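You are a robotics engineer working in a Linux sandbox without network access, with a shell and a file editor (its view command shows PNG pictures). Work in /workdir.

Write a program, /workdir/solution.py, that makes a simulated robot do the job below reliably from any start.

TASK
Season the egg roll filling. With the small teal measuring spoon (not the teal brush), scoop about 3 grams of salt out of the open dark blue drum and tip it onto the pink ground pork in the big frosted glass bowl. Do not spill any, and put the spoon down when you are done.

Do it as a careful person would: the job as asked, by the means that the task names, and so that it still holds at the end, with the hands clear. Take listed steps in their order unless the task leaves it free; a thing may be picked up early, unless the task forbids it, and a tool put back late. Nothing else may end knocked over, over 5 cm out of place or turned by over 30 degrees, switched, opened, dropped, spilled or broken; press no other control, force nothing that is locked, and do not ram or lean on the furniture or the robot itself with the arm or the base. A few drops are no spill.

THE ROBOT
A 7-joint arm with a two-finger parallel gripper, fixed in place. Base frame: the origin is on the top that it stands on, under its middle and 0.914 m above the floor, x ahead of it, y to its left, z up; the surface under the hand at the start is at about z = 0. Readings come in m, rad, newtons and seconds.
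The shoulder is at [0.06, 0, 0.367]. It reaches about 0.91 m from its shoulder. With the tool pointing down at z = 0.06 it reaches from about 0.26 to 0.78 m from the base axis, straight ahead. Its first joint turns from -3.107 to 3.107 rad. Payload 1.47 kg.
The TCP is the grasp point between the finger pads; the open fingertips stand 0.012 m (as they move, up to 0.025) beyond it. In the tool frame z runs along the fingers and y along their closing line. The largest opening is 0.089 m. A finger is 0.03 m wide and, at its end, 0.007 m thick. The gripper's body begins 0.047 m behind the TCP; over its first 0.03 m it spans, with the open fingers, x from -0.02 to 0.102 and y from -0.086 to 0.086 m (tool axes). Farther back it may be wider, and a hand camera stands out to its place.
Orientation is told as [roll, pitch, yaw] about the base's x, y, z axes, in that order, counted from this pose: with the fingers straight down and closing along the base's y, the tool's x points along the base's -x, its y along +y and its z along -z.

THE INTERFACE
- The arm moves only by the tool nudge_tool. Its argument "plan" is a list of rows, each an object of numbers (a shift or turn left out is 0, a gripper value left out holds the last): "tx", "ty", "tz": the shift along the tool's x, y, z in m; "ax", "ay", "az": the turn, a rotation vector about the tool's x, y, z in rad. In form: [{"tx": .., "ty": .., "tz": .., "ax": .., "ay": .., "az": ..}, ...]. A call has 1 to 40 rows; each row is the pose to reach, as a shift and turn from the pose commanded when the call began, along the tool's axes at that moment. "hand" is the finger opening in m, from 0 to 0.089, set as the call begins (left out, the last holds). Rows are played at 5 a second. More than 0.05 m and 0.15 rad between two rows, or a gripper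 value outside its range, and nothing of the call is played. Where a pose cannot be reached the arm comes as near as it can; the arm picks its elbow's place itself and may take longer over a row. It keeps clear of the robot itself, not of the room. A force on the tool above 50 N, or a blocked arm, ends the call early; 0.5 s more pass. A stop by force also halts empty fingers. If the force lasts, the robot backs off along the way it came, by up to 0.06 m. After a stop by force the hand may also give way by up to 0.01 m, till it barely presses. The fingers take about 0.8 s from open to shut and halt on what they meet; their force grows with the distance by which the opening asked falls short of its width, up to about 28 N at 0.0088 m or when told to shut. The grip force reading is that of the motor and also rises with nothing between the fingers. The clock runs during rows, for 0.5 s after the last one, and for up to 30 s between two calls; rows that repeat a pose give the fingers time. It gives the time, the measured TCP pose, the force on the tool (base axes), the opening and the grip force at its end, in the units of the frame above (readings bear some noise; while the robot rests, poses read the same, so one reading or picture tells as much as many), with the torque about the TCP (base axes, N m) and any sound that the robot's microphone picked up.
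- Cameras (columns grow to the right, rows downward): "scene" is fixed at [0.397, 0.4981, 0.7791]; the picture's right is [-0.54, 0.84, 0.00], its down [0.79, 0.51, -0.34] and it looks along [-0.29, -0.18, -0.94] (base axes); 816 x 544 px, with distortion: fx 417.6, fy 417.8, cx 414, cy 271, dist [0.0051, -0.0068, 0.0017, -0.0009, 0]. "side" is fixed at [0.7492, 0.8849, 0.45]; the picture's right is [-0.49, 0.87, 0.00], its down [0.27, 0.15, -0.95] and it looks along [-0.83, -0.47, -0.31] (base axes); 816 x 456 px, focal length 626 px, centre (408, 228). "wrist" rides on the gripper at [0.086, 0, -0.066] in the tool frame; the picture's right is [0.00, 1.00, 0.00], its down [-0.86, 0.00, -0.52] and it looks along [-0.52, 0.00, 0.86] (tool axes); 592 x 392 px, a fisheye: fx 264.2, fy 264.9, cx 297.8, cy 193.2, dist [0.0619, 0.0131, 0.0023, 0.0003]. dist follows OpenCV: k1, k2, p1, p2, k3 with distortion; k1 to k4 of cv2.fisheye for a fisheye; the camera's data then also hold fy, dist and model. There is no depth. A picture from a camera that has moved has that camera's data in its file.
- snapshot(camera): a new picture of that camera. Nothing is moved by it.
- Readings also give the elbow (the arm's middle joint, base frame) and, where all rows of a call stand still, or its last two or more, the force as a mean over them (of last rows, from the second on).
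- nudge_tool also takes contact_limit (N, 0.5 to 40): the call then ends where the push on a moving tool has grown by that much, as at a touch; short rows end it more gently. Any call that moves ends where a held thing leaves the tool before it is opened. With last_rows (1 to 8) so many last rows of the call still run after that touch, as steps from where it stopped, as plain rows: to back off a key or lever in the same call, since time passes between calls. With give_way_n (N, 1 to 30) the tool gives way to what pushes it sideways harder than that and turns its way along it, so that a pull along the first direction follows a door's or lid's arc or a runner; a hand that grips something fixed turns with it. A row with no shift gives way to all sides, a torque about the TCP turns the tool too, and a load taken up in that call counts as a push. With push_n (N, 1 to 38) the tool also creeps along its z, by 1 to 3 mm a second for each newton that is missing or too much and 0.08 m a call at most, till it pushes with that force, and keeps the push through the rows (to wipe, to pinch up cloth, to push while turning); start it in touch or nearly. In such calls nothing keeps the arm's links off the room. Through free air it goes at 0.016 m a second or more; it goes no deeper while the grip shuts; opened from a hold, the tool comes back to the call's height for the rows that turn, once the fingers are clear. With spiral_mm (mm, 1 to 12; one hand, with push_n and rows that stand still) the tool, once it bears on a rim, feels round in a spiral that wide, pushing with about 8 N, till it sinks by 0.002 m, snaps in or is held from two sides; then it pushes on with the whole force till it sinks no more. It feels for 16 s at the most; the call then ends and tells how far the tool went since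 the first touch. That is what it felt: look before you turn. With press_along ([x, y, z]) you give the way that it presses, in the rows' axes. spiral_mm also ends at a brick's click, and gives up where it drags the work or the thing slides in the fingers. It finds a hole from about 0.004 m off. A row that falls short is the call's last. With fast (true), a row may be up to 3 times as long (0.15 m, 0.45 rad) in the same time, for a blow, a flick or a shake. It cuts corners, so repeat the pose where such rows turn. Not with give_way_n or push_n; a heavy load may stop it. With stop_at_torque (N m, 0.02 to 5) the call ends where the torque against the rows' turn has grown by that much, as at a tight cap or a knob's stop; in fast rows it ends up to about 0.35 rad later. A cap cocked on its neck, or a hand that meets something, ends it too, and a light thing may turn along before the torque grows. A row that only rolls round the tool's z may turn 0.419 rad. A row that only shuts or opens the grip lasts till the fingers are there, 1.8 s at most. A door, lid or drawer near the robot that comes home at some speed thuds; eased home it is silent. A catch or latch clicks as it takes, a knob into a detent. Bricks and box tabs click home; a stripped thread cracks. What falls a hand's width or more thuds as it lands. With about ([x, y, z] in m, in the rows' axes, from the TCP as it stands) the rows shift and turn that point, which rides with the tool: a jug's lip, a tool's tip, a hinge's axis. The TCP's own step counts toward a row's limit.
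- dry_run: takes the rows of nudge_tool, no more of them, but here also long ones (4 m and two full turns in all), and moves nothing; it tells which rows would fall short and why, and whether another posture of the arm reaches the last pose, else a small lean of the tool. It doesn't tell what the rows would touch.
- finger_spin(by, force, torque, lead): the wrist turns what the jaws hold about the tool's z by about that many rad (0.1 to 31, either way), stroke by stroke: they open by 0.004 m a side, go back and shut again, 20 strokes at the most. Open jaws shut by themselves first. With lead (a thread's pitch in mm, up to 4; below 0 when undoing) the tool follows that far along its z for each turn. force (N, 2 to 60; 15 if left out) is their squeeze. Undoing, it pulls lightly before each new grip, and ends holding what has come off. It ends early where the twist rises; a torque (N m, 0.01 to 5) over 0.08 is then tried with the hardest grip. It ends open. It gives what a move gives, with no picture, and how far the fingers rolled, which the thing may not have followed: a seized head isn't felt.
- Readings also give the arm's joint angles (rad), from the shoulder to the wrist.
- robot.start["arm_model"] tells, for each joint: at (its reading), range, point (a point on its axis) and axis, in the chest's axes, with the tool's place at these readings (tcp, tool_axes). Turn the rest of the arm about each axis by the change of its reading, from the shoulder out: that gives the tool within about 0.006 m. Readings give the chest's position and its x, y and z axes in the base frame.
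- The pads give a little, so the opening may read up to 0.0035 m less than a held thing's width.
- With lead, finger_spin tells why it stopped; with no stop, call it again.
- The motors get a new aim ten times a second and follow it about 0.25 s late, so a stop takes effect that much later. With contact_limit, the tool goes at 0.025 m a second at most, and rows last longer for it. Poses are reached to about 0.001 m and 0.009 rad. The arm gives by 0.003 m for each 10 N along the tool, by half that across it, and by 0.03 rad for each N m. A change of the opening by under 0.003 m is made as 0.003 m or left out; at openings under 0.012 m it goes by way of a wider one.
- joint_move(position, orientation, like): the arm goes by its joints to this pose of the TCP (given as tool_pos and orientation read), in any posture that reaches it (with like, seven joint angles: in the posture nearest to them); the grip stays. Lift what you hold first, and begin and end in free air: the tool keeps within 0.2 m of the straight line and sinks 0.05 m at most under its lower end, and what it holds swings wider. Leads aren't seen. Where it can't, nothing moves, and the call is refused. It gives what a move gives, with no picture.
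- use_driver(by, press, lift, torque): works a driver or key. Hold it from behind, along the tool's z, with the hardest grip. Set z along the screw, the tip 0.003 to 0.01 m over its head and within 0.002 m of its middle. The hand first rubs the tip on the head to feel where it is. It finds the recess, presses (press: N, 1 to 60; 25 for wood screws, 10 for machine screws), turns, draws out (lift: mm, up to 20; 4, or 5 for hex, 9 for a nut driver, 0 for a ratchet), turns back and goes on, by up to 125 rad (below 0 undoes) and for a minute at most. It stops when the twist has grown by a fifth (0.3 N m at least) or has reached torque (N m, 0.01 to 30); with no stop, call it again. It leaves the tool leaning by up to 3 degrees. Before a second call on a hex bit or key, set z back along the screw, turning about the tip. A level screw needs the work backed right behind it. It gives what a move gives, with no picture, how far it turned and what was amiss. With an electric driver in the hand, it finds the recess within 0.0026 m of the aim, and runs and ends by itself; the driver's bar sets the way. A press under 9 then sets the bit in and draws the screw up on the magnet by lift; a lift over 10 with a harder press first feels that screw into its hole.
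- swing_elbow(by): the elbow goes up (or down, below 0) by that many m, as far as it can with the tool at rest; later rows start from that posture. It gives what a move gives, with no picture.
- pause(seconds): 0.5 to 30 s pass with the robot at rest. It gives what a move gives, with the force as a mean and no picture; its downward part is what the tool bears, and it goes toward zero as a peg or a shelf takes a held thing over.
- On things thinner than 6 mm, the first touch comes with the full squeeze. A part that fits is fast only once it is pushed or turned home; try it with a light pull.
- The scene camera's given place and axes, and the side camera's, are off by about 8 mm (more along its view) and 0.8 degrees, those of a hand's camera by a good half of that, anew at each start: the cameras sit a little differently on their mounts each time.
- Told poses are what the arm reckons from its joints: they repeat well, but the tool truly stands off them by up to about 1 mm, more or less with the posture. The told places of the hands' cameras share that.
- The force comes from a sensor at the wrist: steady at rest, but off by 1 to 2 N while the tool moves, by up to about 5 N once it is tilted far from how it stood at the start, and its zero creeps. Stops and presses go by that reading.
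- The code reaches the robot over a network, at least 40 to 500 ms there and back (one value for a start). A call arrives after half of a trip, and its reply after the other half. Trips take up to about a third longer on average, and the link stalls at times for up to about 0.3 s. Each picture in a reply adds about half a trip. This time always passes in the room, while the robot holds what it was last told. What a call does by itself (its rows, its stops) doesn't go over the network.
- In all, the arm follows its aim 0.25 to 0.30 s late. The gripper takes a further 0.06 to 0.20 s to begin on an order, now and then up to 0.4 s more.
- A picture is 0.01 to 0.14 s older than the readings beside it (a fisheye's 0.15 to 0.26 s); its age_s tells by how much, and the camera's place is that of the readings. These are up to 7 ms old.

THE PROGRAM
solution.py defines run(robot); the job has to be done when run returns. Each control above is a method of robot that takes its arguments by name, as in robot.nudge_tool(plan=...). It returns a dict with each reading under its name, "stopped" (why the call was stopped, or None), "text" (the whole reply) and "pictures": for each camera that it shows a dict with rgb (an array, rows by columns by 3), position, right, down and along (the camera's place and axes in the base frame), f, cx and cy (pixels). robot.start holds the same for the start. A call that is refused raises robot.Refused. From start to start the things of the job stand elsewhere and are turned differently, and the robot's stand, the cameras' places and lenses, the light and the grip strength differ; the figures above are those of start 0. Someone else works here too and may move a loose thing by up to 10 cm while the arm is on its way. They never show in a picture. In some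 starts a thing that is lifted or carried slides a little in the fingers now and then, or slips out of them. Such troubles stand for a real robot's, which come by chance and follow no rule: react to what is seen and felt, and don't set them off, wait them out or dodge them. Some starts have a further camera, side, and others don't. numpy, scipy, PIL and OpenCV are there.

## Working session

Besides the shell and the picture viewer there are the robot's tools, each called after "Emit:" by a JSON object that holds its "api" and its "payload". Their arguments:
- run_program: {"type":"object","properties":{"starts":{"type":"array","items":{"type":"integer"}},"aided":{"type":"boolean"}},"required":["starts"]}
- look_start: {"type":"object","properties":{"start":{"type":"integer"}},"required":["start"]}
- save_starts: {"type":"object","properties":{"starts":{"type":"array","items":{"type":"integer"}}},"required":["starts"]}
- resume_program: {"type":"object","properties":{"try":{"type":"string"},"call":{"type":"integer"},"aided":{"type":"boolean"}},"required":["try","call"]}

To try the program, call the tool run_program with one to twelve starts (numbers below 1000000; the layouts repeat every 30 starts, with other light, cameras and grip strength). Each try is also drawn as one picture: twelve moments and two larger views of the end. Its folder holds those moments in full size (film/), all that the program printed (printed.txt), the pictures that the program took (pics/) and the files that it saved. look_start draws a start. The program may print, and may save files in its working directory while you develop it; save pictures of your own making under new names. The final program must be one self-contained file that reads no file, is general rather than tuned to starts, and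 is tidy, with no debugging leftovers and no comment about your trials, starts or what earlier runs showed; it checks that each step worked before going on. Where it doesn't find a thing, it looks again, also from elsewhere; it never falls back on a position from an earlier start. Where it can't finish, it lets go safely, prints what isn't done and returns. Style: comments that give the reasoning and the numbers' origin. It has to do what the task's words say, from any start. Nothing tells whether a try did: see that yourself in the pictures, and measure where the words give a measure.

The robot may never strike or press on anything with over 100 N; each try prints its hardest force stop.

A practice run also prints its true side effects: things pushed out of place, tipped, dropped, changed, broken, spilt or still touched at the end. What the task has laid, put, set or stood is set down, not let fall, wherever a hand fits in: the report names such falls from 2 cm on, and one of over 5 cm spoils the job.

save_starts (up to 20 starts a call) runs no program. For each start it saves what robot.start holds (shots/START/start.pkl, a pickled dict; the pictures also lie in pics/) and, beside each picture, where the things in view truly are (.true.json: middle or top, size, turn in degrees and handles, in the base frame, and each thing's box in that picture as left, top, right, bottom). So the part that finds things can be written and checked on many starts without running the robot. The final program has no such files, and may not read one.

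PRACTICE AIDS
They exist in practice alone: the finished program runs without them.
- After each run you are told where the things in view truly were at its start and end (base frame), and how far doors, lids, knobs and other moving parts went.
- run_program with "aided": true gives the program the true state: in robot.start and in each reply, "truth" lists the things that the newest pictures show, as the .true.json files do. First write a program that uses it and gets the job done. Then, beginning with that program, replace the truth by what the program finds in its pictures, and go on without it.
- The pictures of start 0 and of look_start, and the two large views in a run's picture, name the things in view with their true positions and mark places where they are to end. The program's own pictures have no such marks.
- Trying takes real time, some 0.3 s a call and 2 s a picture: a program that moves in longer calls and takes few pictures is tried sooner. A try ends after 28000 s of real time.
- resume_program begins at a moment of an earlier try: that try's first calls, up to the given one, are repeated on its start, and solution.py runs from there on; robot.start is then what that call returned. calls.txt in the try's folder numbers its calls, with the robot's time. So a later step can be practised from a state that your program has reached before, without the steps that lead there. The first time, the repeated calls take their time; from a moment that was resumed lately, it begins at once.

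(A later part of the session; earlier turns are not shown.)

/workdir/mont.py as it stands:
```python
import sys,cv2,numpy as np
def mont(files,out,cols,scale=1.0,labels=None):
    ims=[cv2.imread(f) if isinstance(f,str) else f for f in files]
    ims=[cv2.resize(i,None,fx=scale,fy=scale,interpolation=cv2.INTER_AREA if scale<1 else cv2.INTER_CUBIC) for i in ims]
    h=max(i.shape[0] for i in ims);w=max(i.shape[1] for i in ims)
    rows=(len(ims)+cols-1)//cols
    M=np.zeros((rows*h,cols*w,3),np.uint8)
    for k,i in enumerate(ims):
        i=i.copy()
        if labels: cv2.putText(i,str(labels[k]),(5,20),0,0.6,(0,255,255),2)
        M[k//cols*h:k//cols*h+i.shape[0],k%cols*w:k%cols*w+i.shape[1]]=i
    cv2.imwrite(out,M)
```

Emit:
{"api": "resume_program", "payload": {"try": "runs/014_start45", "call": 120}}

```text
start 45: the program ran to its end; ended at 331 s after 25 calls; force stops 0; side effects: measuring spoon is still touched; picture: runs/015_start45/film.png
truly, at the start (base frame, m): teal measuring spoon middle [0.128, 0.515, 0.003], turned 172.0 degrees; salt drum middle [0.26, 0.46, 0.064], turned 0.0 degrees; frosted glass bowl middle [0.02, 0.676, 0.078], turned 0.0 degrees; teal pastry brush middle [-0.112, 0.391, 0.062], turned 109.0 degrees; brush cup middle [-0.105, 0.375, 0.038], turned 0.0 degrees; carrot piece middle [-0.149, 0.597, 0.02], turned 100.0 degrees; carrot piece middle [-0.136, 0.624, 0.023], turned 20.0 degrees; cornstarch lid middle [-0.245, 0.247, 0.148], turned 0.0 degrees; big fluted bowl middle [-0.297, 0.511, 0.054], turned 0.0 degrees; garlic powder lid middle [-0.24, 0.665, 0.008], turned 0.0 degrees; cornstarch canister middle [-0.245, 0.247, 0.076], turned 0.0 degrees; cutting board middle [0.028, 0.734,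 0.008], turned 8.0 degrees; oyster sauce cap middle [-0.426, 0.25, 0.29], turned 112.0 degrees; egg roll wrapper middle [0.041, 0.26, 0.005], its own corners [[-0.057, 0.177, 0.003], [0.12, 0.161, 0.005], [0.136, 0.339, 0.005], [-0.041, 0.355, 0.004]], 100% lying open; egg roll wrapper middle [0.038, 0.258, 0.003], its own corners [[-0.056, 0.172, 0.002], [0.121, 0.162, 0.002], [0.132, 0.34, 0.003], [-0.046, 0.35, 0.002]], 100% lying open; egg roll wrapper middle [0.044, 0.259, 0.002], its own corners [[-0.043, 0.165, 0.002], [0.135, 0.171, 0.001], [0.13, 0.349, 0.002], [-0.048, 0.343, 0.002]], 100% lying open
truly, at the end (base frame, m): teal measuring spoon middle [0.308, 0.446, 0.156], turned -15.0 degrees; salt drum middle [0.26, 0.46, 0.064], turned 0.0 degrees; frosted glass bowl middle [0.02, 0.676, 0.078], turned 0.0 degrees; egg roll middle [0.327, 0.27, 0.018], turned 93.0 degrees; egg roll middle [0.372, 0.27, 0.018], turned 96.0 degrees; egg roll middle [0.282, 0.27, 0.018], turned 90.0 degrees; egg middle [0.502, 0.527, 0.025], turned -11.0 degrees; steel tray middle [0.33, 0.27, 0.009], turned 0.0 degrees; egg roll middle [0.237, 0.27, 0.018], turned 87.0 degrees; egg middle [0.561, 0.529, 0.025], turned -43.0 degrees; white plate middle [0.535, 0.568, 0.012], turned 0.0 degrees; egg roll wrapper middle [0.044, 0.259, 0.002], its own corners [[-0.043, 0.165, 0.002], [0.135, 0.171, 0.001], [0.13, 0.349, 0.002], [-0.048, 0.343, 0.002]], 100% lying open; egg roll wrapper middle [0.041, 0.26, 0.005], its own corners [[-0.057, 0.177, 0.003], [0.12, 0.161, 0.005], [0.136, 0.339, 0.005], [-0.041, 0.355, 0.004]], 100% lying open; egg roll wrapper middle [0.043, 0.255, 0.004], its own corners [[-0.04, 0.158, 0.004], [0.137, 0.17, 0.004], [0.126, 0.348, 0.004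], [-0.052, 0.336, 0.004]], 100% lying open; egg roll wrapper middle [0.038, 0.258, 0.003], its own corners [[-0.056, 0.172, 0.002], [0.121, 0.162, 0.002], [0.132, 0.34, 0.003], [-0.046, 0.35, 0.002]], 100% lying open; garlic powder jar middle [0.285, 0.815, 0.056], turned 15.0 degrees
0.003 266 0.0029 175
0.005 275 0.0005 167
0.007 284 0.0005 282
0.007 293 0.0004 305
0.009 302 0.0007 358
0.009 312 0.0005 391
0.011 321 0.0007 433
0.013 330 0.001 453
```

```bash
cd /workdir && cat > cv.py <<'E'
import sys,glob,cv2,numpy as np,os
from mont import mont
run=glob.glob('runs/'+sys.argv[1]+'*')[0];a=int(sys.argv[2]);b=int(sys.argv[3]) if len(sys.argv)>3 else 999
F=sorted(glob.glob(run+'/pics/*_wrist.png'))[a:b];ims=[]
for f in F:
    im=cv2.imread(f);d=np.minimum(im[...,0],im[...,1]).astype(float)-im[...,2]
    m=d[:190,240:360]>30;ys=np.flatnonzero(m.sum(1)>5);y=max(0,ys[0]-14) if len(ys) else 40
    ims.append(im[y:y+100,248:348])
mont(ims,'v/a.png',6,2.5,[a+i for i in range(len(F))])
E
python cv.py 015 -8
```

```text
(no output)
```

View /workdir/v/a.png

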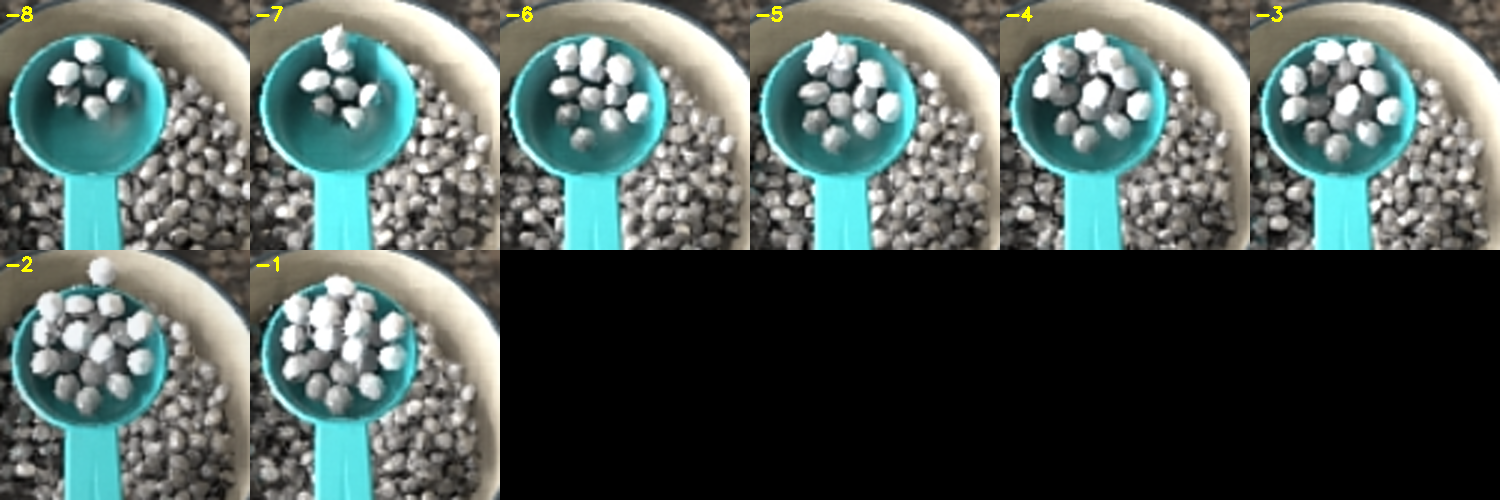

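```bash
cd /workdir && ls && wc -l src/*.py && cat src/a_head.py src/b_geom.py src/c_arm.py src/d_cam.py src/e_hand.py
```

```text
base.py
built.py
cam.py
cv.py
dev.py
e1.py
e2.py
e3.py
e4.py
e5.py
e6.py
e7.py
kin.py
mk.py
mont.py
pics
pv.py
runs
shots
solution.py
sp.py
src
start0
summ.py
t.py
v
x1.py
x2.py
x2d.py
x2h.py
   12 src/a_head.py
   85 src/b_geom.py
  144 src/c_arm.py
  149 src/d_cam.py
   40 src/e_hand.py
  129 src/f_spoon.py
  169 src/g_room.py
  228 src/h_plan.py
  296 src/i_job.py
 1252 total
from collections import namedtuple
from itertools import product

import cv2
import numpy as np
from scipy import ndimage
from scipy.optimize import least_squares
from scipy.signal import fftconvolve
from scipy.spatial.transform import Rotation

rad = np.radians
UP = np.array([0.0, 0.0, 1.0])


class Trouble(Exception):
    """A step of the job failed in a way that trying again has not mended."""


# ------------------------------------------------------------------ geometry

class Pose:
    """A place p and axes R (as columns); a @ b is b given in the frame of a."""

    def __init__(self, p, R):
        self.p, self.R = np.asarray(p, float), np.asarray(R, float)

    def __matmul__(self, other):
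        return Pose(self.p + self.R @ other.p, self.R @ other.R)

    def inv(self):
        return Pose(-self.R.T @ self.p, self.R.T)

    def apply(self, points):
        return np.asarray(points, float) @ self.R.T + self.p

    def shifted(self, by):
        return Pose(self.p + by, self.R)

    def at_height(self, z):
        return Pose([self.p[0], self.p[1], z], self.R)


def turn(vector):
    return Rotation.from_rotvec(vector).as_matrix()


def turn_vector(R):
    return Rotation.from_matrix(R).as_rotvec()


def heading(azimuth):
    return np.array([np.cos(azimuth), np.sin(azimuth), 0.0])


def azimuth_of(v):
    return np.arctan2(v[1], v[0])


def wrap(angle):
    return (angle + np.pi) % (2 * np.pi) - np.pi


def level(xy, z):
    return np.array([xy[0], xy[1], z], float)


def apart(a, b):
    """Distance of two places as seen from above."""
    return float(np.hypot(a[0] - b[0], a[1] - b[1]))


def spoon_axes(azimuth, dip=0.0, roll=0.0):
    """x runs from the handle to the cup and dips below level; z is the way the cup opens."""
    return turn(UP * azimuth) @ turn([0, dip, 0]) @ turn([roll, 0, 0])


def tool_axes(azimuth, lean=0.0, roll=0.0):
    """Fingers down with the camera towards the azimuth; a lean points the fingers that way."""
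    return turn(UP * azimuth) @ turn([roll, 0, 0]) @ turn([0, -lean, 0]) @ np.diag([1.0, -1, -1])


def fill_in(poses, step, turn_step):
    """The poses after the first, with as many between them as the two step sizes ask for."""
    dense = []
    for a, b in zip(poses, poses[1:]):
        swing = turn_vector(a.R.T @ b.R)
        n = max(1, int(np.ceil(max(np.linalg.norm(b.p - a.p) / step, np.linalg.norm(swing) / turn_step))))
        shares = np.arange(1, n + 1)[:, None] / n
        dense += map(Pose, a.p + shares * (b.p - a.p), a.R @ turn(shares * swing))
    return dense


def plane_grid(centre, half, cell, z):
    """Points of a level square about the centre, indexed [x, y]."""
    steps = np.arange(-round(half / cell), round(half / cell) + 1) * cell
    x, y = np.meshgrid(centre[0] + steps, centre[1] + steps, indexing="ij")
    return np.stack([x, y, np.full_like(x, z)], -1)


# ------------------------------------------------------------------ the arm

class Kinematics:
    """The arm's own model, worked on many postures (rows of q) at once."""

    SPARE = 0.10   # rad kept from each joint's stop, as the arm picks its elbow a little otherwise
    STRAIGHT = 0.40   # rad: the elbow's reading at the arm's full stretch

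    def __init__(self, start):
        model = start["arm_model"]
        chest = Pose(start["chest position"], np.array(start["chest axes"]).T)
        self.q0 = np.array(model["at"])
        self.low, self.high = np.array(model["range"]).T
        self.points = chest.apply(model["point"])
        axes = np.array(model["axis"]) @ chest.R.T
        self.axes = axes / np.linalg.norm(axes, axis=1, keepdims=True)
        self.tool = chest @ Pose(model["tcp"], np.array(model["tool_axes"]).T)
        self.cross = np.array([np.cross(np.eye(3), a) for a in self.axes])
        self.shoulder = self.points[1]

    def forward(self, q):
        """Tool places, tool axes, and each joint's point and axis."""
        R, t = np.tile(np.eye(3), (len(q), 1, 1)), np.zeros((len(q), 3))
        points, axes = [], []
        for i, K in enumerate(self.cross):
            points.append(R @ self.points[i] + t)
            axes.append(R @ self.axes[i])
            angle = (q[:, i] - self.q0[i])[:, None, None]
            R = R @ (np.eye(3) + np.sin(angle) * K + (1 - np.cos(angle)) * (K @ K))
            t = points[-1] - R @ self.points[i]
        return R @ self.tool.p + t, R @ self.tool.R, np.stack(points, 1), np.stack(axes, 1)

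    def solve(self, q, p, R, rounds, ease=0.0):
        """Damped least squares from q towards the poses (p, R): postures, and which got there.

        With ease, the spare joint is used to draw the arm to the middle of its ranges."""
        lever = 0.25   # m: makes a turn comparable with a shift
        middle, span = (self.high + self.low) / 2, (self.high - self.low) / 2
        for i in range(rounds + 1):
            at, axes_now, points, axes = self.forward(q)
            error = np.hstack([p - at, lever * turn_vector(R @ axes_now.transpose(0, 2, 1))])
            size = np.linalg.norm(error, axis=1, keepdims=True)
            if i == rounds:
                return q, size[:, 0] < 0.002
            error *= np.minimum(1, 0.08 / (size + 1e-9))
            J = np.concatenate([np.cross(axes, at[:, None] - points), lever * axes], 2)
            inverse = J @ np.linalg.inv(J.transpose(0, 2, 1) @ J + 1e-4 * np.eye(6))
            pull = -ease * (i < rounds - 3) * ((q - middle) / span) ** 3 * [1, 1, 6, 1, 1, 1, 1]
            error -= np.einsum("nji,nj->ni", J, pull)
            change = np.clip(np.einsum("nji,ni->nj", inverse, error) + pull, -0.4, 0.4)
            q = np.clip(q + change, self.low + self.SPARE, self.high - self.SPARE)

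    def seeds(self, place):
        """Elbow-up postures facing the place, with the wrist wound in each of its ways."""
        facing = azimuth_of(place - self.shoulder)
        return np.array([[facing, 0.4, 0, 1.9, fore, 0.9, spin]
                         for fore in (-1.5, 0, 1.5) for spin in (-2.1, 0, 2.1)])

    def trace(self, q, paths):
        """Follows each path from its own posture. Gives the postures [step, path, joint] and how
        freely each path is done: the least distance to a stop in rad, or -1 where it can't be."""
        paths = [fill_in(path, 0.04, 0.2) for path in paths]
        track, good = [q], np.ones(len(q), bool)
        for step in range(max(map(len, paths))):
            going = np.flatnonzero(good & [step < len(path) for path in paths])
            if not len(going):
                break
            poses = [paths[i][step] for i in going]
            new, there = self.solve(q[going], np.array([a.p for a in poses]), np.array([a.R for a in poses]), 3)
            good[going] = there & (np.abs(new - q[going]).max(1) < 0.6)
            q = q.copy()
            q[going] = new
            track.append(q)
        track = np.array(track)
        freedom = np.minimum(track - self.low, self.high - track)
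        freedom[..., 3] = np.minimum(freedom[..., 3] + 0.15, track[..., 3] - self.STRAIGHT)
        return track, np.where(good, freedom[1:].min((0, 2), initial=9), -1.0)


class Arm:
    """Moves the tool through poses given in the base frame and keeps the latest readings."""

    FINGERS_DOWN = np.diag([-1.0, 1, -1])   # the tool's axes at orientation zero

    def __init__(self, robot):
        self.robot = robot
        self.reading = robot.start
        self.model = Kinematics(robot.start)

    @property
    def pose(self):
        turned = Rotation.from_euler("xyz", self.reading["orientation"]).as_matrix()
        return Pose(self.reading["tool_pos"], turned @ self.FINGERS_DOWN)

    @property
    def joints(self):
        return np.array(self.reading["joint angles"])

    @property
    def gap(self):
        return self.reading["finger_gap"]

    def rows(self, poses):
        back = self.pose.inv()
        steps = [back @ pose for pose in poses]
        return [dict(zip(("tx", "ty", "tz", "ax", "ay", "az"), map(float, [*s.p, *turn_vector(s.R)])))
                for s in steps]

    def move(self, poses, step=0.04, turn_step=0.12, **options):
        """Goes through the poses, one step each 0.2 s. Gives why it was stopped, or None."""
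        dense = fill_in([self.pose] + list(poses), step, turn_step)
        for first in range(0, len(dense), 40):
            self.reading = self.robot.nudge_tool(plan=self.rows(dense[first:first + 40]), **options)
            if self.reading["stopped"]:
                return self.reading["stopped"]
        return None

    def is_at(self, pose, within=0.005):
        off = self.pose.inv() @ pose
        return np.linalg.norm(off.p) < within and np.linalg.norm(turn_vector(off.R)) < 8 * within

    def can_follow(self, poses):
        """The arm's own word on whether it gets through the poses from where it stands."""
        dense = fill_in([self.pose] + list(poses), 0.5, 0.8)
        try:
            answer = self.robot.dry_run(plan=self.rows(dense[:40]))
        except self.robot.Refused:
            return False
        return not answer.get("would fall short")

    def swing_to(self, pose, posture):
        """Goes by the joints, high over the counter. Gives whether it got there."""
        turned = Rotation.from_matrix(pose.R @ self.FINGERS_DOWN.T).as_euler("xyz")
        try:
            self.reading = self.robot.joint_move(position=pose.p.tolist(), orientation=turned.tolist(),
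                                                 like=posture.tolist())
        except self.robot.Refused:
            return False
        return self.is_at(pose, 0.01)

    def set_gap(self, gap):
        self.reading = self.robot.nudge_tool(plan=[{"tx": 0.0}] * 5, hand=gap)


# ------------------------------------------------------------------ pictures

class View:
    """A picture with its camera's model; mount corrects the told place of the camera."""

    def __init__(self, picture, mount=None):
        self.rgb = np.ascontiguousarray(picture["rgb"])
        u, _, vt = np.linalg.svd(np.column_stack([picture["right"], picture["down"], picture["along"]]))
        self.told = Pose(picture["position"], u @ vt)
        self.pose = self.told @ mount if mount else self.told
        self.focal = np.array([picture["f"], picture.get("fy", picture["f"])])
        self.middle = np.array([picture["cx"], picture["cy"]])
        self.fisheye = picture.get("model") == "fisheye"
        self.k = np.array(picture.get("dist", np.zeros(5)), float)
        self.usable = np.ones(self.rgb.shape[:2], np.uint8)
        if self.fisheye:   # the corners beyond the lens's circle are black
            v, u = np.indices(self.usable.shape)
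            self.usable[np.hypot(u - self.middle[0], v - self.middle[1]) > 1.08 * self.focal[0]] = 0

    def stretch(self, x):
        """The lens's radial factor at the squared angle (fisheye) or squared tangent x. The
        tangential terms of the fixed cameras are left out: these only tell where to look."""
        return np.polyval([*self.k[3::-1], 1] if self.fisheye else [self.k[4], self.k[1], self.k[0], 1], x)

    def pixels(self, points):
        local = (np.asarray(points, float) - self.pose.p) @ self.pose.R
        side = np.hypot(local[..., 0], local[..., 1]) + 1e-12
        out = np.arctan2(side, local[..., 2])
        out = out if self.fisheye else np.tan(np.minimum(out, 1.2))
        return local[..., :2] * (out * self.stretch(out ** 2) / side)[..., None] * self.focal + self.middle

    def rays(self, pixels):
        xy = (np.asarray(pixels, float) - self.middle) / self.focal
        seen = np.hypot(xy[..., 0], xy[..., 1]) + 1e-12
        out = seen
        for _ in range(10):
            out = seen / self.stretch(out ** 2)
        out = out if self.fisheye else np.arctan(out)
        return np.concatenate([xy * (np.sin(out) / seen)[..., None], np.cos(out)[..., None]], -1) @ self.pose.R.T

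    def on_plane(self, pixels, z):
        rays = self.rays(pixels)
        return self.pose.p + rays * ((z - self.pose.p[2]) / np.minimum(rays[..., 2:], -1e-3))

    def sample(self, points, image=None):
        """The picture (or an image made from it) at a 2-D array of points, and where that is valid."""
        uv = self.pixels(points).astype(np.float32)
        values = cv2.remap(self.rgb if image is None else image, uv, None, cv2.INTER_LINEAR)
        return values, cv2.remap(self.usable, uv, None, cv2.INTER_NEAREST) > 0

    def hide(self, solids, by=9):
        """Marks the outlines of convex solids (the hand, what it holds) as showing nothing."""
        hidden = np.zeros_like(self.usable)
        for points in solids:
            cv2.fillConvexPoly(hidden, cv2.convexHull(self.pixels(points).astype(np.int32)), 1)
        self.usable[cv2.dilate(hidden, np.ones((2 * by + 1,) * 2, np.uint8)) > 0] = 0

    @property
    def grey(self):
        return cv2.cvtColor(self.rgb, cv2.COLOR_RGB2GRAY)


def counter_matches(views):
    """For each pair of views (i, j), the pixels in both that show the same spots of the counter.

    The views are laid flat on z = 0, where the counter's pattern can differ by a small shift only."""
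    cell, half, search = 0.0015, 13, 10
    wide = half + search
    grid = plane_grid(np.mean([view.pose.p for view in views], 0), 0.55, cell, 0.0)
    flats, inner = [], []
    for view in views:
        flat, valid = view.sample(grid, view.grey)
        valid &= np.linalg.norm(grid - view.pose.p, axis=2) < 1.5 * view.pose.p[2]
        flats.append(flat)
        inner.append(ndimage.minimum_filter(valid, 2 * wide + 1, mode="constant")[::20, ::20])
    pairs = []
    for i, j in zip(*np.tril_indices(len(views), -1)):
        spots, shifts = [], []
        for x, y in np.argwhere(inner[i] & inner[j]) * 20:
            fit = cv2.matchTemplate(flats[j][x - wide:x + wide + 1, y - wide:y + wide + 1],
                                    flats[i][x - half:x + half + 1, y - half:y + half + 1], cv2.TM_CCOEFF_NORMED)
            u, v = np.unravel_index(fit.argmax(), fit.shape)
            if fit[u, v] < 0.8 or not (0 < u < 2 * search and 0 < v < 2 * search):
                continue
            before, after = np.array([fit[u - 1, v], fit[u, v - 1]]), np.array([fit[u + 1, v], fit[u, v + 1]])
            bend = 2 * fit[u, v] - before - after
            if bend.min() > 0.04:   # a sharp peak, not a stretch of some edge
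                spots.append(grid[x, y])
                shifts.append([*(np.array([u, v]) - search + (after - before) / (2 * bend)) * cell, 0])
        if spots:
            pairs.append((i, j, views[i].pixels(spots), views[j].pixels(np.add(spots, shifts))))
    return pairs


def align(views, mount, mount_free):
    """Corrects the views' poses till they agree on the counter, and gives the camera's mount.

    Each view may be off by the arm's 1 mm. With mount_free, a common part is fitted too: how
    the camera really sits on the hand, which is told to about 4 mm and 0.5 degrees only."""
    def ground(view, pixels):
        spots = view.on_plane(pixels, 0.0)
        reach = spots - view.pose.p
        slide = np.eye(3)[:2] - (reach[:, :2] / reach[:, 2:])[..., None] * UP
        swing = np.cross(np.eye(3), reach[:, None]).transpose(0, 2, 1)
        return spots[:, :2], np.concatenate([slide @ view.pose.R, slide @ swing @ view.pose.R], 2)

    n = len(views)
    common = [0.005] * 3 + [0.01] * 3 if mount_free else [1e-6] * 6
    prior = 1 / np.array(([0.0007] * 3 + [0.002] * 3) * n + common) ** 2
    x = np.zeros((n + 1, 6))
    for scales in ((4, 3, 2, 1.5, 1), (1, 0.7, 0.5, 0.4, 0.4, 0.4)):   # mm; raised things drop out
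        pairs = counter_matches(views)
        for scale in scales:
            H, g = np.diag(prior), prior * x.ravel()
            for i, j, in_i, in_j in pairs:
                (at_i, slope_i), (at_j, slope_j) = ground(views[i], in_i), ground(views[j], in_j)
                gap = at_i - at_j
                weight = 1 / (1 + (gap ** 2).sum(1) / (scale / 1000) ** 2) ** 2 / 0.001 ** 2
                J = np.concatenate([slope_i, -slope_j, slope_i - slope_j], 2)
                own = np.concatenate([np.arange(6) + 6 * k for k in (i, j, n)])
                H[np.ix_(own, own)] += np.einsum("n,nki,nkj->ij", weight, J, J)
                g[own] += np.einsum("n,nki,nk->i", weight, J, gap)
            x -= np.linalg.solve(H, g).reshape(-1, 6)
            for view, own in zip(views, x[:n] + x[n]):
                view.pose = view.told @ mount @ Pose(own[:3], turn(own[3:]))
    return mount @ Pose(x[n, :3], turn(x[n, 3:]))


def stereo_points(a, b):
    """Points of the surfaces that two views show, matched on a common downward image plane."""
    size, focal = 640, 250.0   # px: 52 degrees to each side at about the fisheye's own sharpness
    base = b.pose.p - a.pose.p
    x = base / np.linalg.norm(base)
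    y = np.cross(-UP, x) / np.linalg.norm(np.cross(UP, x))
    v, u = (np.indices((size, size)) - size / 2) / focal
    rays = u[..., None] * x + v[..., None] * y + np.cross(x, y)
    (left, valid), (right, valid_right) = (view.sample(view.pose.p + rays) for view in (a, b))
    spread = focal * np.linalg.norm(base)
    least, count = int(spread / a.pose.p[2]) - 5, 80   # from under the counter up to 0.3 m
    matcher = cv2.StereoSGBM_create(least, count, 5, P1=500, P2=3000, disp12MaxDiff=1, uniquenessRatio=8,
                                    speckleWindowSize=60, speckleRange=1, mode=cv2.STEREO_SGBM_MODE_HH)
    pad = ((0, 0), (least + count, 0), (0, 0))   # the matcher skips that many columns
    shift = matcher.compute(np.pad(left, pad), np.pad(right, pad))[:, least + count:] / 16
    rows, columns = np.indices(shift.shape)
    inner, inner_right = (ndimage.binary_erosion(m, iterations=4) for m in (valid, valid_right))
    valid = inner & (shift > max(least, 1)) & inner_right[rows, np.clip(columns - shift, 0, size - 1).astype(int)]
    return a.pose.p + rays[valid] * (spread / shift[valid])[:, None]


# ------------------------------------------------------------------ shapes of hand and spoon

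CAMERA = np.array([0.086, 0.0, -0.066])   # in the tool frame


def box(x, y, z, spacing=0.011):
    """Points on the faces of a box given by its three ranges."""
    sides = [np.linspace(lo, hi, max(2, int(np.ceil((hi - lo) / spacing)) + 1)) for lo, hi in (x, y, z)]
    points = np.stack(np.meshgrid(*sides, indexing="ij"), -1)
    face = np.ones(points.shape[:3], bool)
    face[1:-1, 1:-1, 1:-1] = False
    return points[face]


def fingertip(gap):
    """How far the fingertips stand beyond the TCP: 0.025 m shut, 0.012 m wide open."""
    return 0.025 - 0.013 * (gap / 0.089) ** 2


def finger_parts(gap):
    """Pad, knuckle and outer link of both fingers in the tool frame, as measured from the side."""
    tip, half = fingertip(gap), gap / 2
    parts = [box((-0.015, 0.015), (half, half + 0.008), (tip - 0.015, tip), 0.008),
             box((-0.015, 0.015), (half, half + 0.019), (tip - 0.072, tip - 0.015)),
             box((-0.006, 0.006), (half + 0.019, 0.056 + 0.35 * gap), (tip - 0.095, tip - 0.055))]
    return parts + [part * [1, -1, 1] for part in parts]


def body_parts():
    """The rest of the hand in the tool frame: shell, rear box, camera, its bracket, and wrist."""
    around = np.array([heading(a) for a in np.arange(0, 2 * np.pi, np.pi / 10)])
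    rounded = np.sign(around) * np.abs(around) ** 0.6
    shell = [rounded * [np.interp(z, (-0.157, -0.047), (0.039, 0.027)), 0.055, 0] + UP * z
             for z in np.linspace(-0.157, -0.047, 10)]
    wrist = [around * 0.043 + UP * z for z in np.arange(-0.27, -0.16, 0.015)]
    camera = box((-0.013, 0.013), (-0.016, 0.016), (-0.014, 0.014)) @ turn([0, rad(31), 0]) + [0.096, 0, -0.083]
    return [np.vstack(shell), box((-0.06, -0.03), (-0.02, 0.02), (-0.13, -0.087)), camera,
            np.linspace([0.04, 0, -0.13], [0.09, 0, -0.098], 6), np.vstack(wrist)]
```

```bash
cd /workdir && cat src/f_spoon.py src/g_room.py
```

```text
# The spoon's frame: origin in the middle of the cup's rim, axes as in spoon_axes. The sizes are
# measured in close pictures; the handle's top lies in the plane of the rim.
CUP_RADIUS, CUP_DEPTH, HANDLE_END = 0.0155, 0.0125, 0.1145
REST_DIP = rad(-5)   # lying on the counter, it rests on the cup's bottom and the handle's end


def handle_width(back):
    return np.interp(back, (0.015, 0.106), (0.0104, 0.0166))


def spoon_outline():
    """Points round the spoon's edge in its own frame, in order."""
    cup = [CUP_RADIUS * heading(a) for a in rad(np.arange(-150, 151, 10))]
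    side = [[-back, handle_width(back) / 2, 0] for back in np.linspace(0.018, 0.102, 15)]
    end = [[-0.1062, 0, 0] + 0.0083 * heading(a) for a in rad(np.arange(90, 271, 20))]
    return np.vstack([cup, side, end, np.multiply(side[::-1], [1, -1, 1])])


OUTLINE = spoon_outline()
SPOON_BODY = np.vstack([OUTLINE[::2], OUTLINE[:31:3] * 0.7 - UP * 0.009, [-UP * CUP_DEPTH]])


# ------------------------------------------------------------------ seeing the spoon

def teal(view):
    """How far red lies below green and blue, in grey levels and as a share of the brightness.

    The spoon has a share of about 0.7, or 0.3 through the glass; grey things have about 0."""
    r, g, b = cv2.GaussianBlur(view.rgb.astype(np.float32), (0, 0), 0.7).transpose(2, 0, 1)
    excess = np.minimum(g, b) - r
    return excess, excess / (np.maximum(g, b) + 12)


def teal_edge_distance(view):
    """Pixels from the edge of teal things, below zero inside. The edge lies at half the excess."""
    excess, share = teal(view)
    strong = np.where(share > 0.22, excess, 0)
    inside = (excess > 0.45 * cv2.dilate(strong, np.ones((5, 5)))) & (cv2.dilate(strong, np.ones((3, 3))) > 12)
    inside = ndimage.binary_fill_holes(inside)
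    signed = ndimage.distance_transform_edt(~inside) - ndimage.distance_transform_edt(inside)
    return ndimage.gaussian_filter(signed - 0.5 * np.sign(signed), 0.7)


def fit_spoon(views, guess, slack):
    """Moves the spoon's outline onto the teal edges in the views.

    slack is how far it may be off the guess, along and about its own axes. Gives the pose and,
    for each view, the share of the outline in sight that lies on an edge."""
    fields = [teal_edge_distance(view) for view in views]
    seen = [view.sample(guess.apply(OUTLINE)[None])[1][0] for view in views]

    def pose_at(x):
        return guess @ Pose(x[:3] * slack[:3], turn(x[3:] * slack[3:]))

    def misses(x):
        points = pose_at(x).apply(OUTLINE)
        return [ndimage.map_coordinates(field, view.pixels(points[ok]).T[::-1], order=1, mode="nearest")
                for view, field, ok in zip(views, fields, seen)]

    def cost(x, scale):
        miss = np.concatenate(misses(x))
        return np.concatenate([miss / np.hypot(1, miss / scale), x])   # hidden stretches stop pulling

    x = np.zeros(6)
    for scale in (12, 4, 1.2):   # px
        x = least_squares(cost, x, args=(scale,), diff_step=None, x_scale=1.0, max_nfev=30).x
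    return pose_at(x), np.array([(np.abs(m) < 1.3).sum() / max(len(m), 0.6 * len(OUTLINE)) for m in misses(x)])


def spoon_shapes(view, z):
    """Poses at the height z where the view shows a teal patch of about the spoon's shape."""
    cell, half = 0.002, 0.075
    excess, share = teal(view)
    grid = plane_grid(view.pose.p, 0.7, cell, z)
    flat, valid = view.sample(grid, np.where(share > 0.18, excess, 0).astype(np.float32))
    flat *= valid
    patches, count = ndimage.label(flat > 25)
    found = []
    for index in range(1, count + 1):
        spots, weights = grid[patches == index], flat[patches == index]
        if not 0.0007 < len(spots) * cell ** 2 < 0.005:   # m2; the spoon covers 0.002
            continue
        middle = spots.mean(0)
        long_way = azimuth_of(np.linalg.svd(spots - middle, full_matrices=False)[2][0])
        near = view.sample(plane_grid(middle, half + 0.04, cell, z), excess)[0].clip(0, np.median(weights))
        best = (0, None)
        for azimuth in np.add.outer([0, np.pi], rad(np.arange(-6, 7, 3))).ravel() + long_way:
            shape = np.zeros((2 * round(half / cell) + 1,) * 2, np.uint8)
            edge = ((OUTLINE + [0.05, 0, 0]) @ spoon_axes(azimuth).T)[:, 1::-1] / cell + len(shape) // 2
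            cv2.fillPoly(shape, [np.rint(edge * 16).astype(np.int32)], 255, cv2.LINE_AA, 4)
            fit = cv2.matchTemplate(near, shape.astype(np.float32), cv2.TM_CCOEFF_NORMED)
            shift = (np.array(np.unravel_index(fit.argmax(), fit.shape)) - len(fit) // 2) * cell
            if fit.max() > best[0]:
                cup = level(middle[:2] + shift, z) + 0.05 * heading(azimuth)
                best = (fit.max(), Pose(cup, spoon_axes(azimuth, REST_DIP)))
        if best[0] > 0.55:
            found.append(best)
    return found


def find_spoon(views, heights=(0.01,)):
    """The pose of a spoon lying about level that at least two of the views agree on, or None.

    The brush is teal too, but has another outline and leans in its cup."""
    guesses = sorted((guess for view in views for z in heights for guess in spoon_shapes(view, z)),
                     key=lambda guess: -guess[0])
    tried, best = [], (0, None)
    for _, guess in guesses:
        if any(apart(guess.p, other.p) < 0.015 for other in tried) or len(tried) > 5:
            continue
        tried.append(guess)
        pose, shares = fit_spoon(views, guess, np.array([0.01, 0.01, 0.01, 0.01, 0.03, 0.1]))
        clear = [view for view, share in zip(views, shares) if share > 0.75]
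        if len(clear) >= 2 and np.sort(shares)[-2:].sum() > best[0]:
            best = (np.sort(shares)[-2:].sum(), fit_spoon(clear, pose, np.array([0.01] * 4 + [0.03, 0.1]))[0])
    return best[1]


def salt_cover(view, spoon):
    """The area in the cup, in m2 across the line of sight, that isn't teal."""
    cell = 0.0003
    sight = (spoon.p - view.pose.p) / np.linalg.norm(spoon.p - view.pose.p)
    grid = plane_grid([0, 0], CUP_RADIUS, cell, 0)
    share = view.sample(spoon.apply(grid), teal(view)[1])[0]
    inside = np.linalg.norm(grid, axis=2) < CUP_RADIUS - 0.001
    grains = ndimage.binary_opening(inside & (share < 0.3), iterations=3)
    return grains.sum() * cell ** 2 * abs(sight @ spoon.R[:, 2])


# ------------------------------------------------------------------ the counter and what is on it

# Sizes of the two vessels, measured in stereo pictures; both rims are level circles.
DRUM_RADIUS, DRUM_TOP = 0.045, 0.128
BOWL_RADIUS, BOWL_TOP = 0.168, 0.141
FOOD_RADIUS, FOOD_TOP = 0.125, 0.115


def rim_near(views, guess, radius, z, half):
    """The middle of the level circle near the guess that the views' edges follow best, and how well.

    Each edge votes with its direction alone, so the faint rim of the glass counts like any other.
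    At the rim's height only the rim falls in the same place in all views."""
    cell = radius / 45 if radius < 0.1 else 0.0015
    grid = plane_grid(guess, half + radius + 4 * cell, cell, z)
    votes, count = np.zeros(grid.shape[:2], complex), np.zeros(grid.shape[:2])
    for view in views:
        flat, valid = view.sample(grid, view.grey)
        light = np.log(flat + 10.0)
        slope = sum(ndimage.gaussian_filter(light, 1.0, order) * unit for order, unit in (((1, 0), 1), ((0, 1), 1j)))
        valid = ndimage.binary_erosion(valid, iterations=3, border_value=1)
        votes += valid * slope ** 2 / (np.abs(slope) ** 2 + 0.02 ** 2)
        count += valid
    votes /= np.maximum(count, 1)
    ring = plane_grid([0, 0], radius + 4 * cell, cell, 0) @ [1, 1j, 0]
    weight = np.exp(-0.5 * ((np.abs(ring) - radius) / (1.2 * cell)) ** 2)
    fit = fftconvolve(votes, weight * np.exp(-2j * np.angle(ring)) / weight.sum(), "valid").real
    peak = np.unravel_index(fit.argmax(), fit.shape)
    return level(np.add(guess[:2], (np.array(peak) - len(fit) // 2) * cell), 0.0), fit.max()


class Room:
    """Heights over the counter, from stereo pairs, and how far any point is from what stands there."""

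    CELL = 0.005
    FLAT = 0.007   # m: the stereo heights of the bare counter stay under this

    def __init__(self, stations, centre):
        self.views = [view for station in stations for view in station]
        self.grid = plane_grid(centre, 1.25, self.CELL, 0.0)
        clouds = [stereo_points(a, b) for station in stations for a, b in zip(station, station[1:] + station)]
        self.heights = self.tops(clouds)
        self.floor = self.tops([cloud[cloud[:, 2] < 0.035] for cloud in clouds])   # seen under overhangs too

    def index(self, points):
        return (np.asarray(points)[..., :2] - self.grid[0, 0, :2]) / self.CELL

    def tops(self, clouds):
        """The height that two clouds, and a third of all that saw the spot, reach; -1 where unseen."""
        layers = np.full((len(clouds),) + self.grid.shape[:2], -1, np.float32)
        for layer, points in zip(layers, clouds):
            cells = np.rint(self.index(points)).astype(int)
            inside = ((cells >= 0) & (cells < len(layer))).all(1)
            np.maximum.at(layer, tuple(cells[inside].T), points[inside, 2])
        rank = np.maximum(1, (layers > -1).sum(0) // 3)
        tops = np.take_along_axis(-np.sort(-layers, 0), rank[None], 0)[0]
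        usual = ndimage.median_filter(tops, 3)
        return np.where((usual < tops) | (tops == -1), usual, tops)   # lone spikes are mismatches

    def distances(self, place):
        return np.linalg.norm(self.grid[..., :2] - place[:2], axis=2)

    def share(self, inner, outer, low, high):
        """For each spot, the share of a ring about it that has heights between low and high."""
        ring = np.linalg.norm(plane_grid([0, 0], outer, self.CELL, 0), axis=2)
        ring = (ring >= inner) & (ring <= outer)
        return fftconvolve((self.heights > low) & (self.heights < high), ring / ring.sum(), "same")

    def peaks(self, score, least):
        tops = np.argwhere((score == ndimage.maximum_filter(score, 15)) & (score > least))
        return [self.grid[i, j] for i, j in sorted(tops, key=lambda ij: -score[tuple(ij)])[:4]]

    def nearest_views(self, place, count=6):
        return sorted(self.views, key=lambda view: apart(view.pose.p, place))[:count]

    def bowl_guesses(self):
        """Places with a wide heap of food just under the height of the bowl's rim."""
        return self.peaks(self.share(0, FOOD_RADIUS - 0.01, 0.09, 0.15) - self.share(0, BOWL_RADIUS, 0.16, 1), 0.3)

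    def drum_guesses(self):
        """Places with a small raised floor, the salt, that stand clear of other tall things."""
        return self.peaks(self.share(0, 0.035, 0.05, 0.135) - self.share(0.06, 0.08, 0.05, 1), 0.4)

    def vessel(self, guesses, radius, top):
        """The guess, refined, at which a rim of that size is. True rims fit by 0.5 to 0.8, others by under 0.3."""
        fits = [rim_near(self.nearest_views(guess), guess, radius, top, 0.02 + radius / 4) for guess in guesses]
        return max(((fit, place) for place, fit in fits if fit > 0.4), key=lambda pair: pair[0], default=(0, None))[1]

    def salt_level(self, drum):
        return float(np.median(self.heights[(self.distances(drum) < 0.03) & (self.heights > 0)]))

    def take_out(self, spoon):
        """Clears the spoon from the map, down to what lies round it."""
        covered = np.zeros(self.heights.shape, np.uint8)
        cv2.fillPoly(covered, [np.rint(self.index(spoon.apply(OUTLINE))[:, ::-1]).astype(np.int32)], 1)
        near = ndimage.distance_transform_edt(covered == 0) * self.CELL < 0.012
        for heights in (self.heights, self.floor):
            heights[near & (heights < spoon.p[2] + 0.008)] = max(spoon.p[2] - CUP_DEPTH - 0.004, 0)

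    def carry_over(self, old, new, radius):
        """Follows a vessel that someone has moved."""
        spots = np.argwhere(self.distances(old) < radius + 0.012)
        tops = self.heights[tuple(spots.T)]
        self.heights[tuple(spots.T)] = 0.02
        moved = tuple((spots + np.rint((new - old)[:2] / self.CELL).astype(int)).T)
        self.heights[moved] = np.maximum(self.heights[moved], tops)

    def settle(self, bowl, drum, centre):
        """Works out the distance to the nearest thing, and to the edge of the bare counter.

        Stereo sees the glass badly, and the hand may have to reach under its rim. So the bowl
        goes in as a solid of its own, by its outline as seen from the side."""
        heights = self.heights.copy()
        under_rim = (self.distances(bowl) > FOOD_RADIUS) & (self.distances(bowl) < BOWL_RADIUS + 0.015)
        heights[under_rim] = np.where(self.floor > -1, self.floor, 0.017)[under_rim]
        heights[self.distances(drum) < DRUM_RADIUS + self.CELL / 2] = DRUM_TOP
        self.bare = ndimage.distance_transform_edt(np.abs(heights) < self.FLAT - 0.002) * self.CELL
        # A small unseen patch is as high as its surroundings; a large one may hide anything.
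        away, nearest = ndimage.distance_transform_edt(heights == -1, return_indices=True)
        guessed = ndimage.maximum_filter(heights, 3)[tuple(nearest)]
        heights = np.where(away == 0, heights, np.where(away * self.CELL < 0.04, guessed, 0.2))

        self.corner = np.maximum(np.rint(self.index(centre)).astype(int) - 125, 0)
        part = tuple(slice(first, first + 250) for first in self.corner)
        z = np.arange(0, 0.36, self.CELL)
        wall = np.interp(z, (0.016, 0.04, 0.07, 0.1, BOWL_TOP), (0.07, 0.1, 0.125, 0.146, BOWL_RADIUS))
        solid = (self.distances(bowl)[part][..., None] < wall + 0.005) & (z < BOWL_TOP + 0.005)
        solid |= (heights[part][..., None] > np.maximum(z - self.CELL / 2, self.FLAT))
        self.field = (ndimage.distance_transform_edt(~solid) * self.CELL).astype(np.float32)

    def clearance(self, points):
        """Distance of each point from all that stands on the counter; the counter itself aside."""
        where = np.concatenate([self.index(points) - self.corner, points[..., 2:] / self.CELL], -1)
        inside = ndimage.map_coordinates(self.field, np.moveaxis(where, -1, 0), order=1, mode="nearest")
        return np.maximum(inside, points[..., 2] - 0.36)

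    def bare_round(self, points):
        """How far the bare counter reaches round each point."""
        return ndimage.map_coordinates(self.bare, np.moveaxis(self.index(points), -1, 0), order=0)


def pork_spot(views, bowl):
    """The middle of the pork, or None.

    Colour casts and glare can make the pork white, so it is told from its neighbours: on the
    scale from green (scallion) to purple (onion) it lies between them, and it is the one wide,
    even patch there."""
    cell = 0.002
    grid = plane_grid(bowl, BOWL_RADIUS, cell, FOOD_TOP)
    food = np.linalg.norm(grid[..., :2] - bowl[:2], axis=2) < FOOD_RADIUS - 0.005
    total, count = np.zeros(food.shape), np.zeros(food.shape)
    for view in views:
        flat, valid = view.sample(grid)
        valid &= food
        if valid.sum() > 0.7 * food.sum():
            r, g, b = cv2.GaussianBlur(flat.astype(np.float32), (0, 0), 2).transpose(2, 0, 1)
            purple = (b - g + 0.2 * (r - g)) / (r + g + b + 30)
            low, middle, high = np.percentile(purple[valid], (15, 50, 85))
            total += valid * (purple - middle) / (high - low + 1e-6)
            count += valid
    if not count.any():
        return None
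    purple = total / np.maximum(count, 1)
    disc = np.linalg.norm(plane_grid([0, 0], 0.05, cell, 0), axis=2) <= 0.05   # the pork is 0.11 m wide
    even = max((fftconvolve((count > 0) * np.maximum(1 - np.abs(purple - tone) / 0.6, 0), disc / disc.sum(), "same")
                for tone in np.percentile(purple[count > 0], (25, 35, 45, 55))), key=np.max)
    return grid[even > even.max() - 0.02].mean(0) if even.max() > 0.6 else None
```

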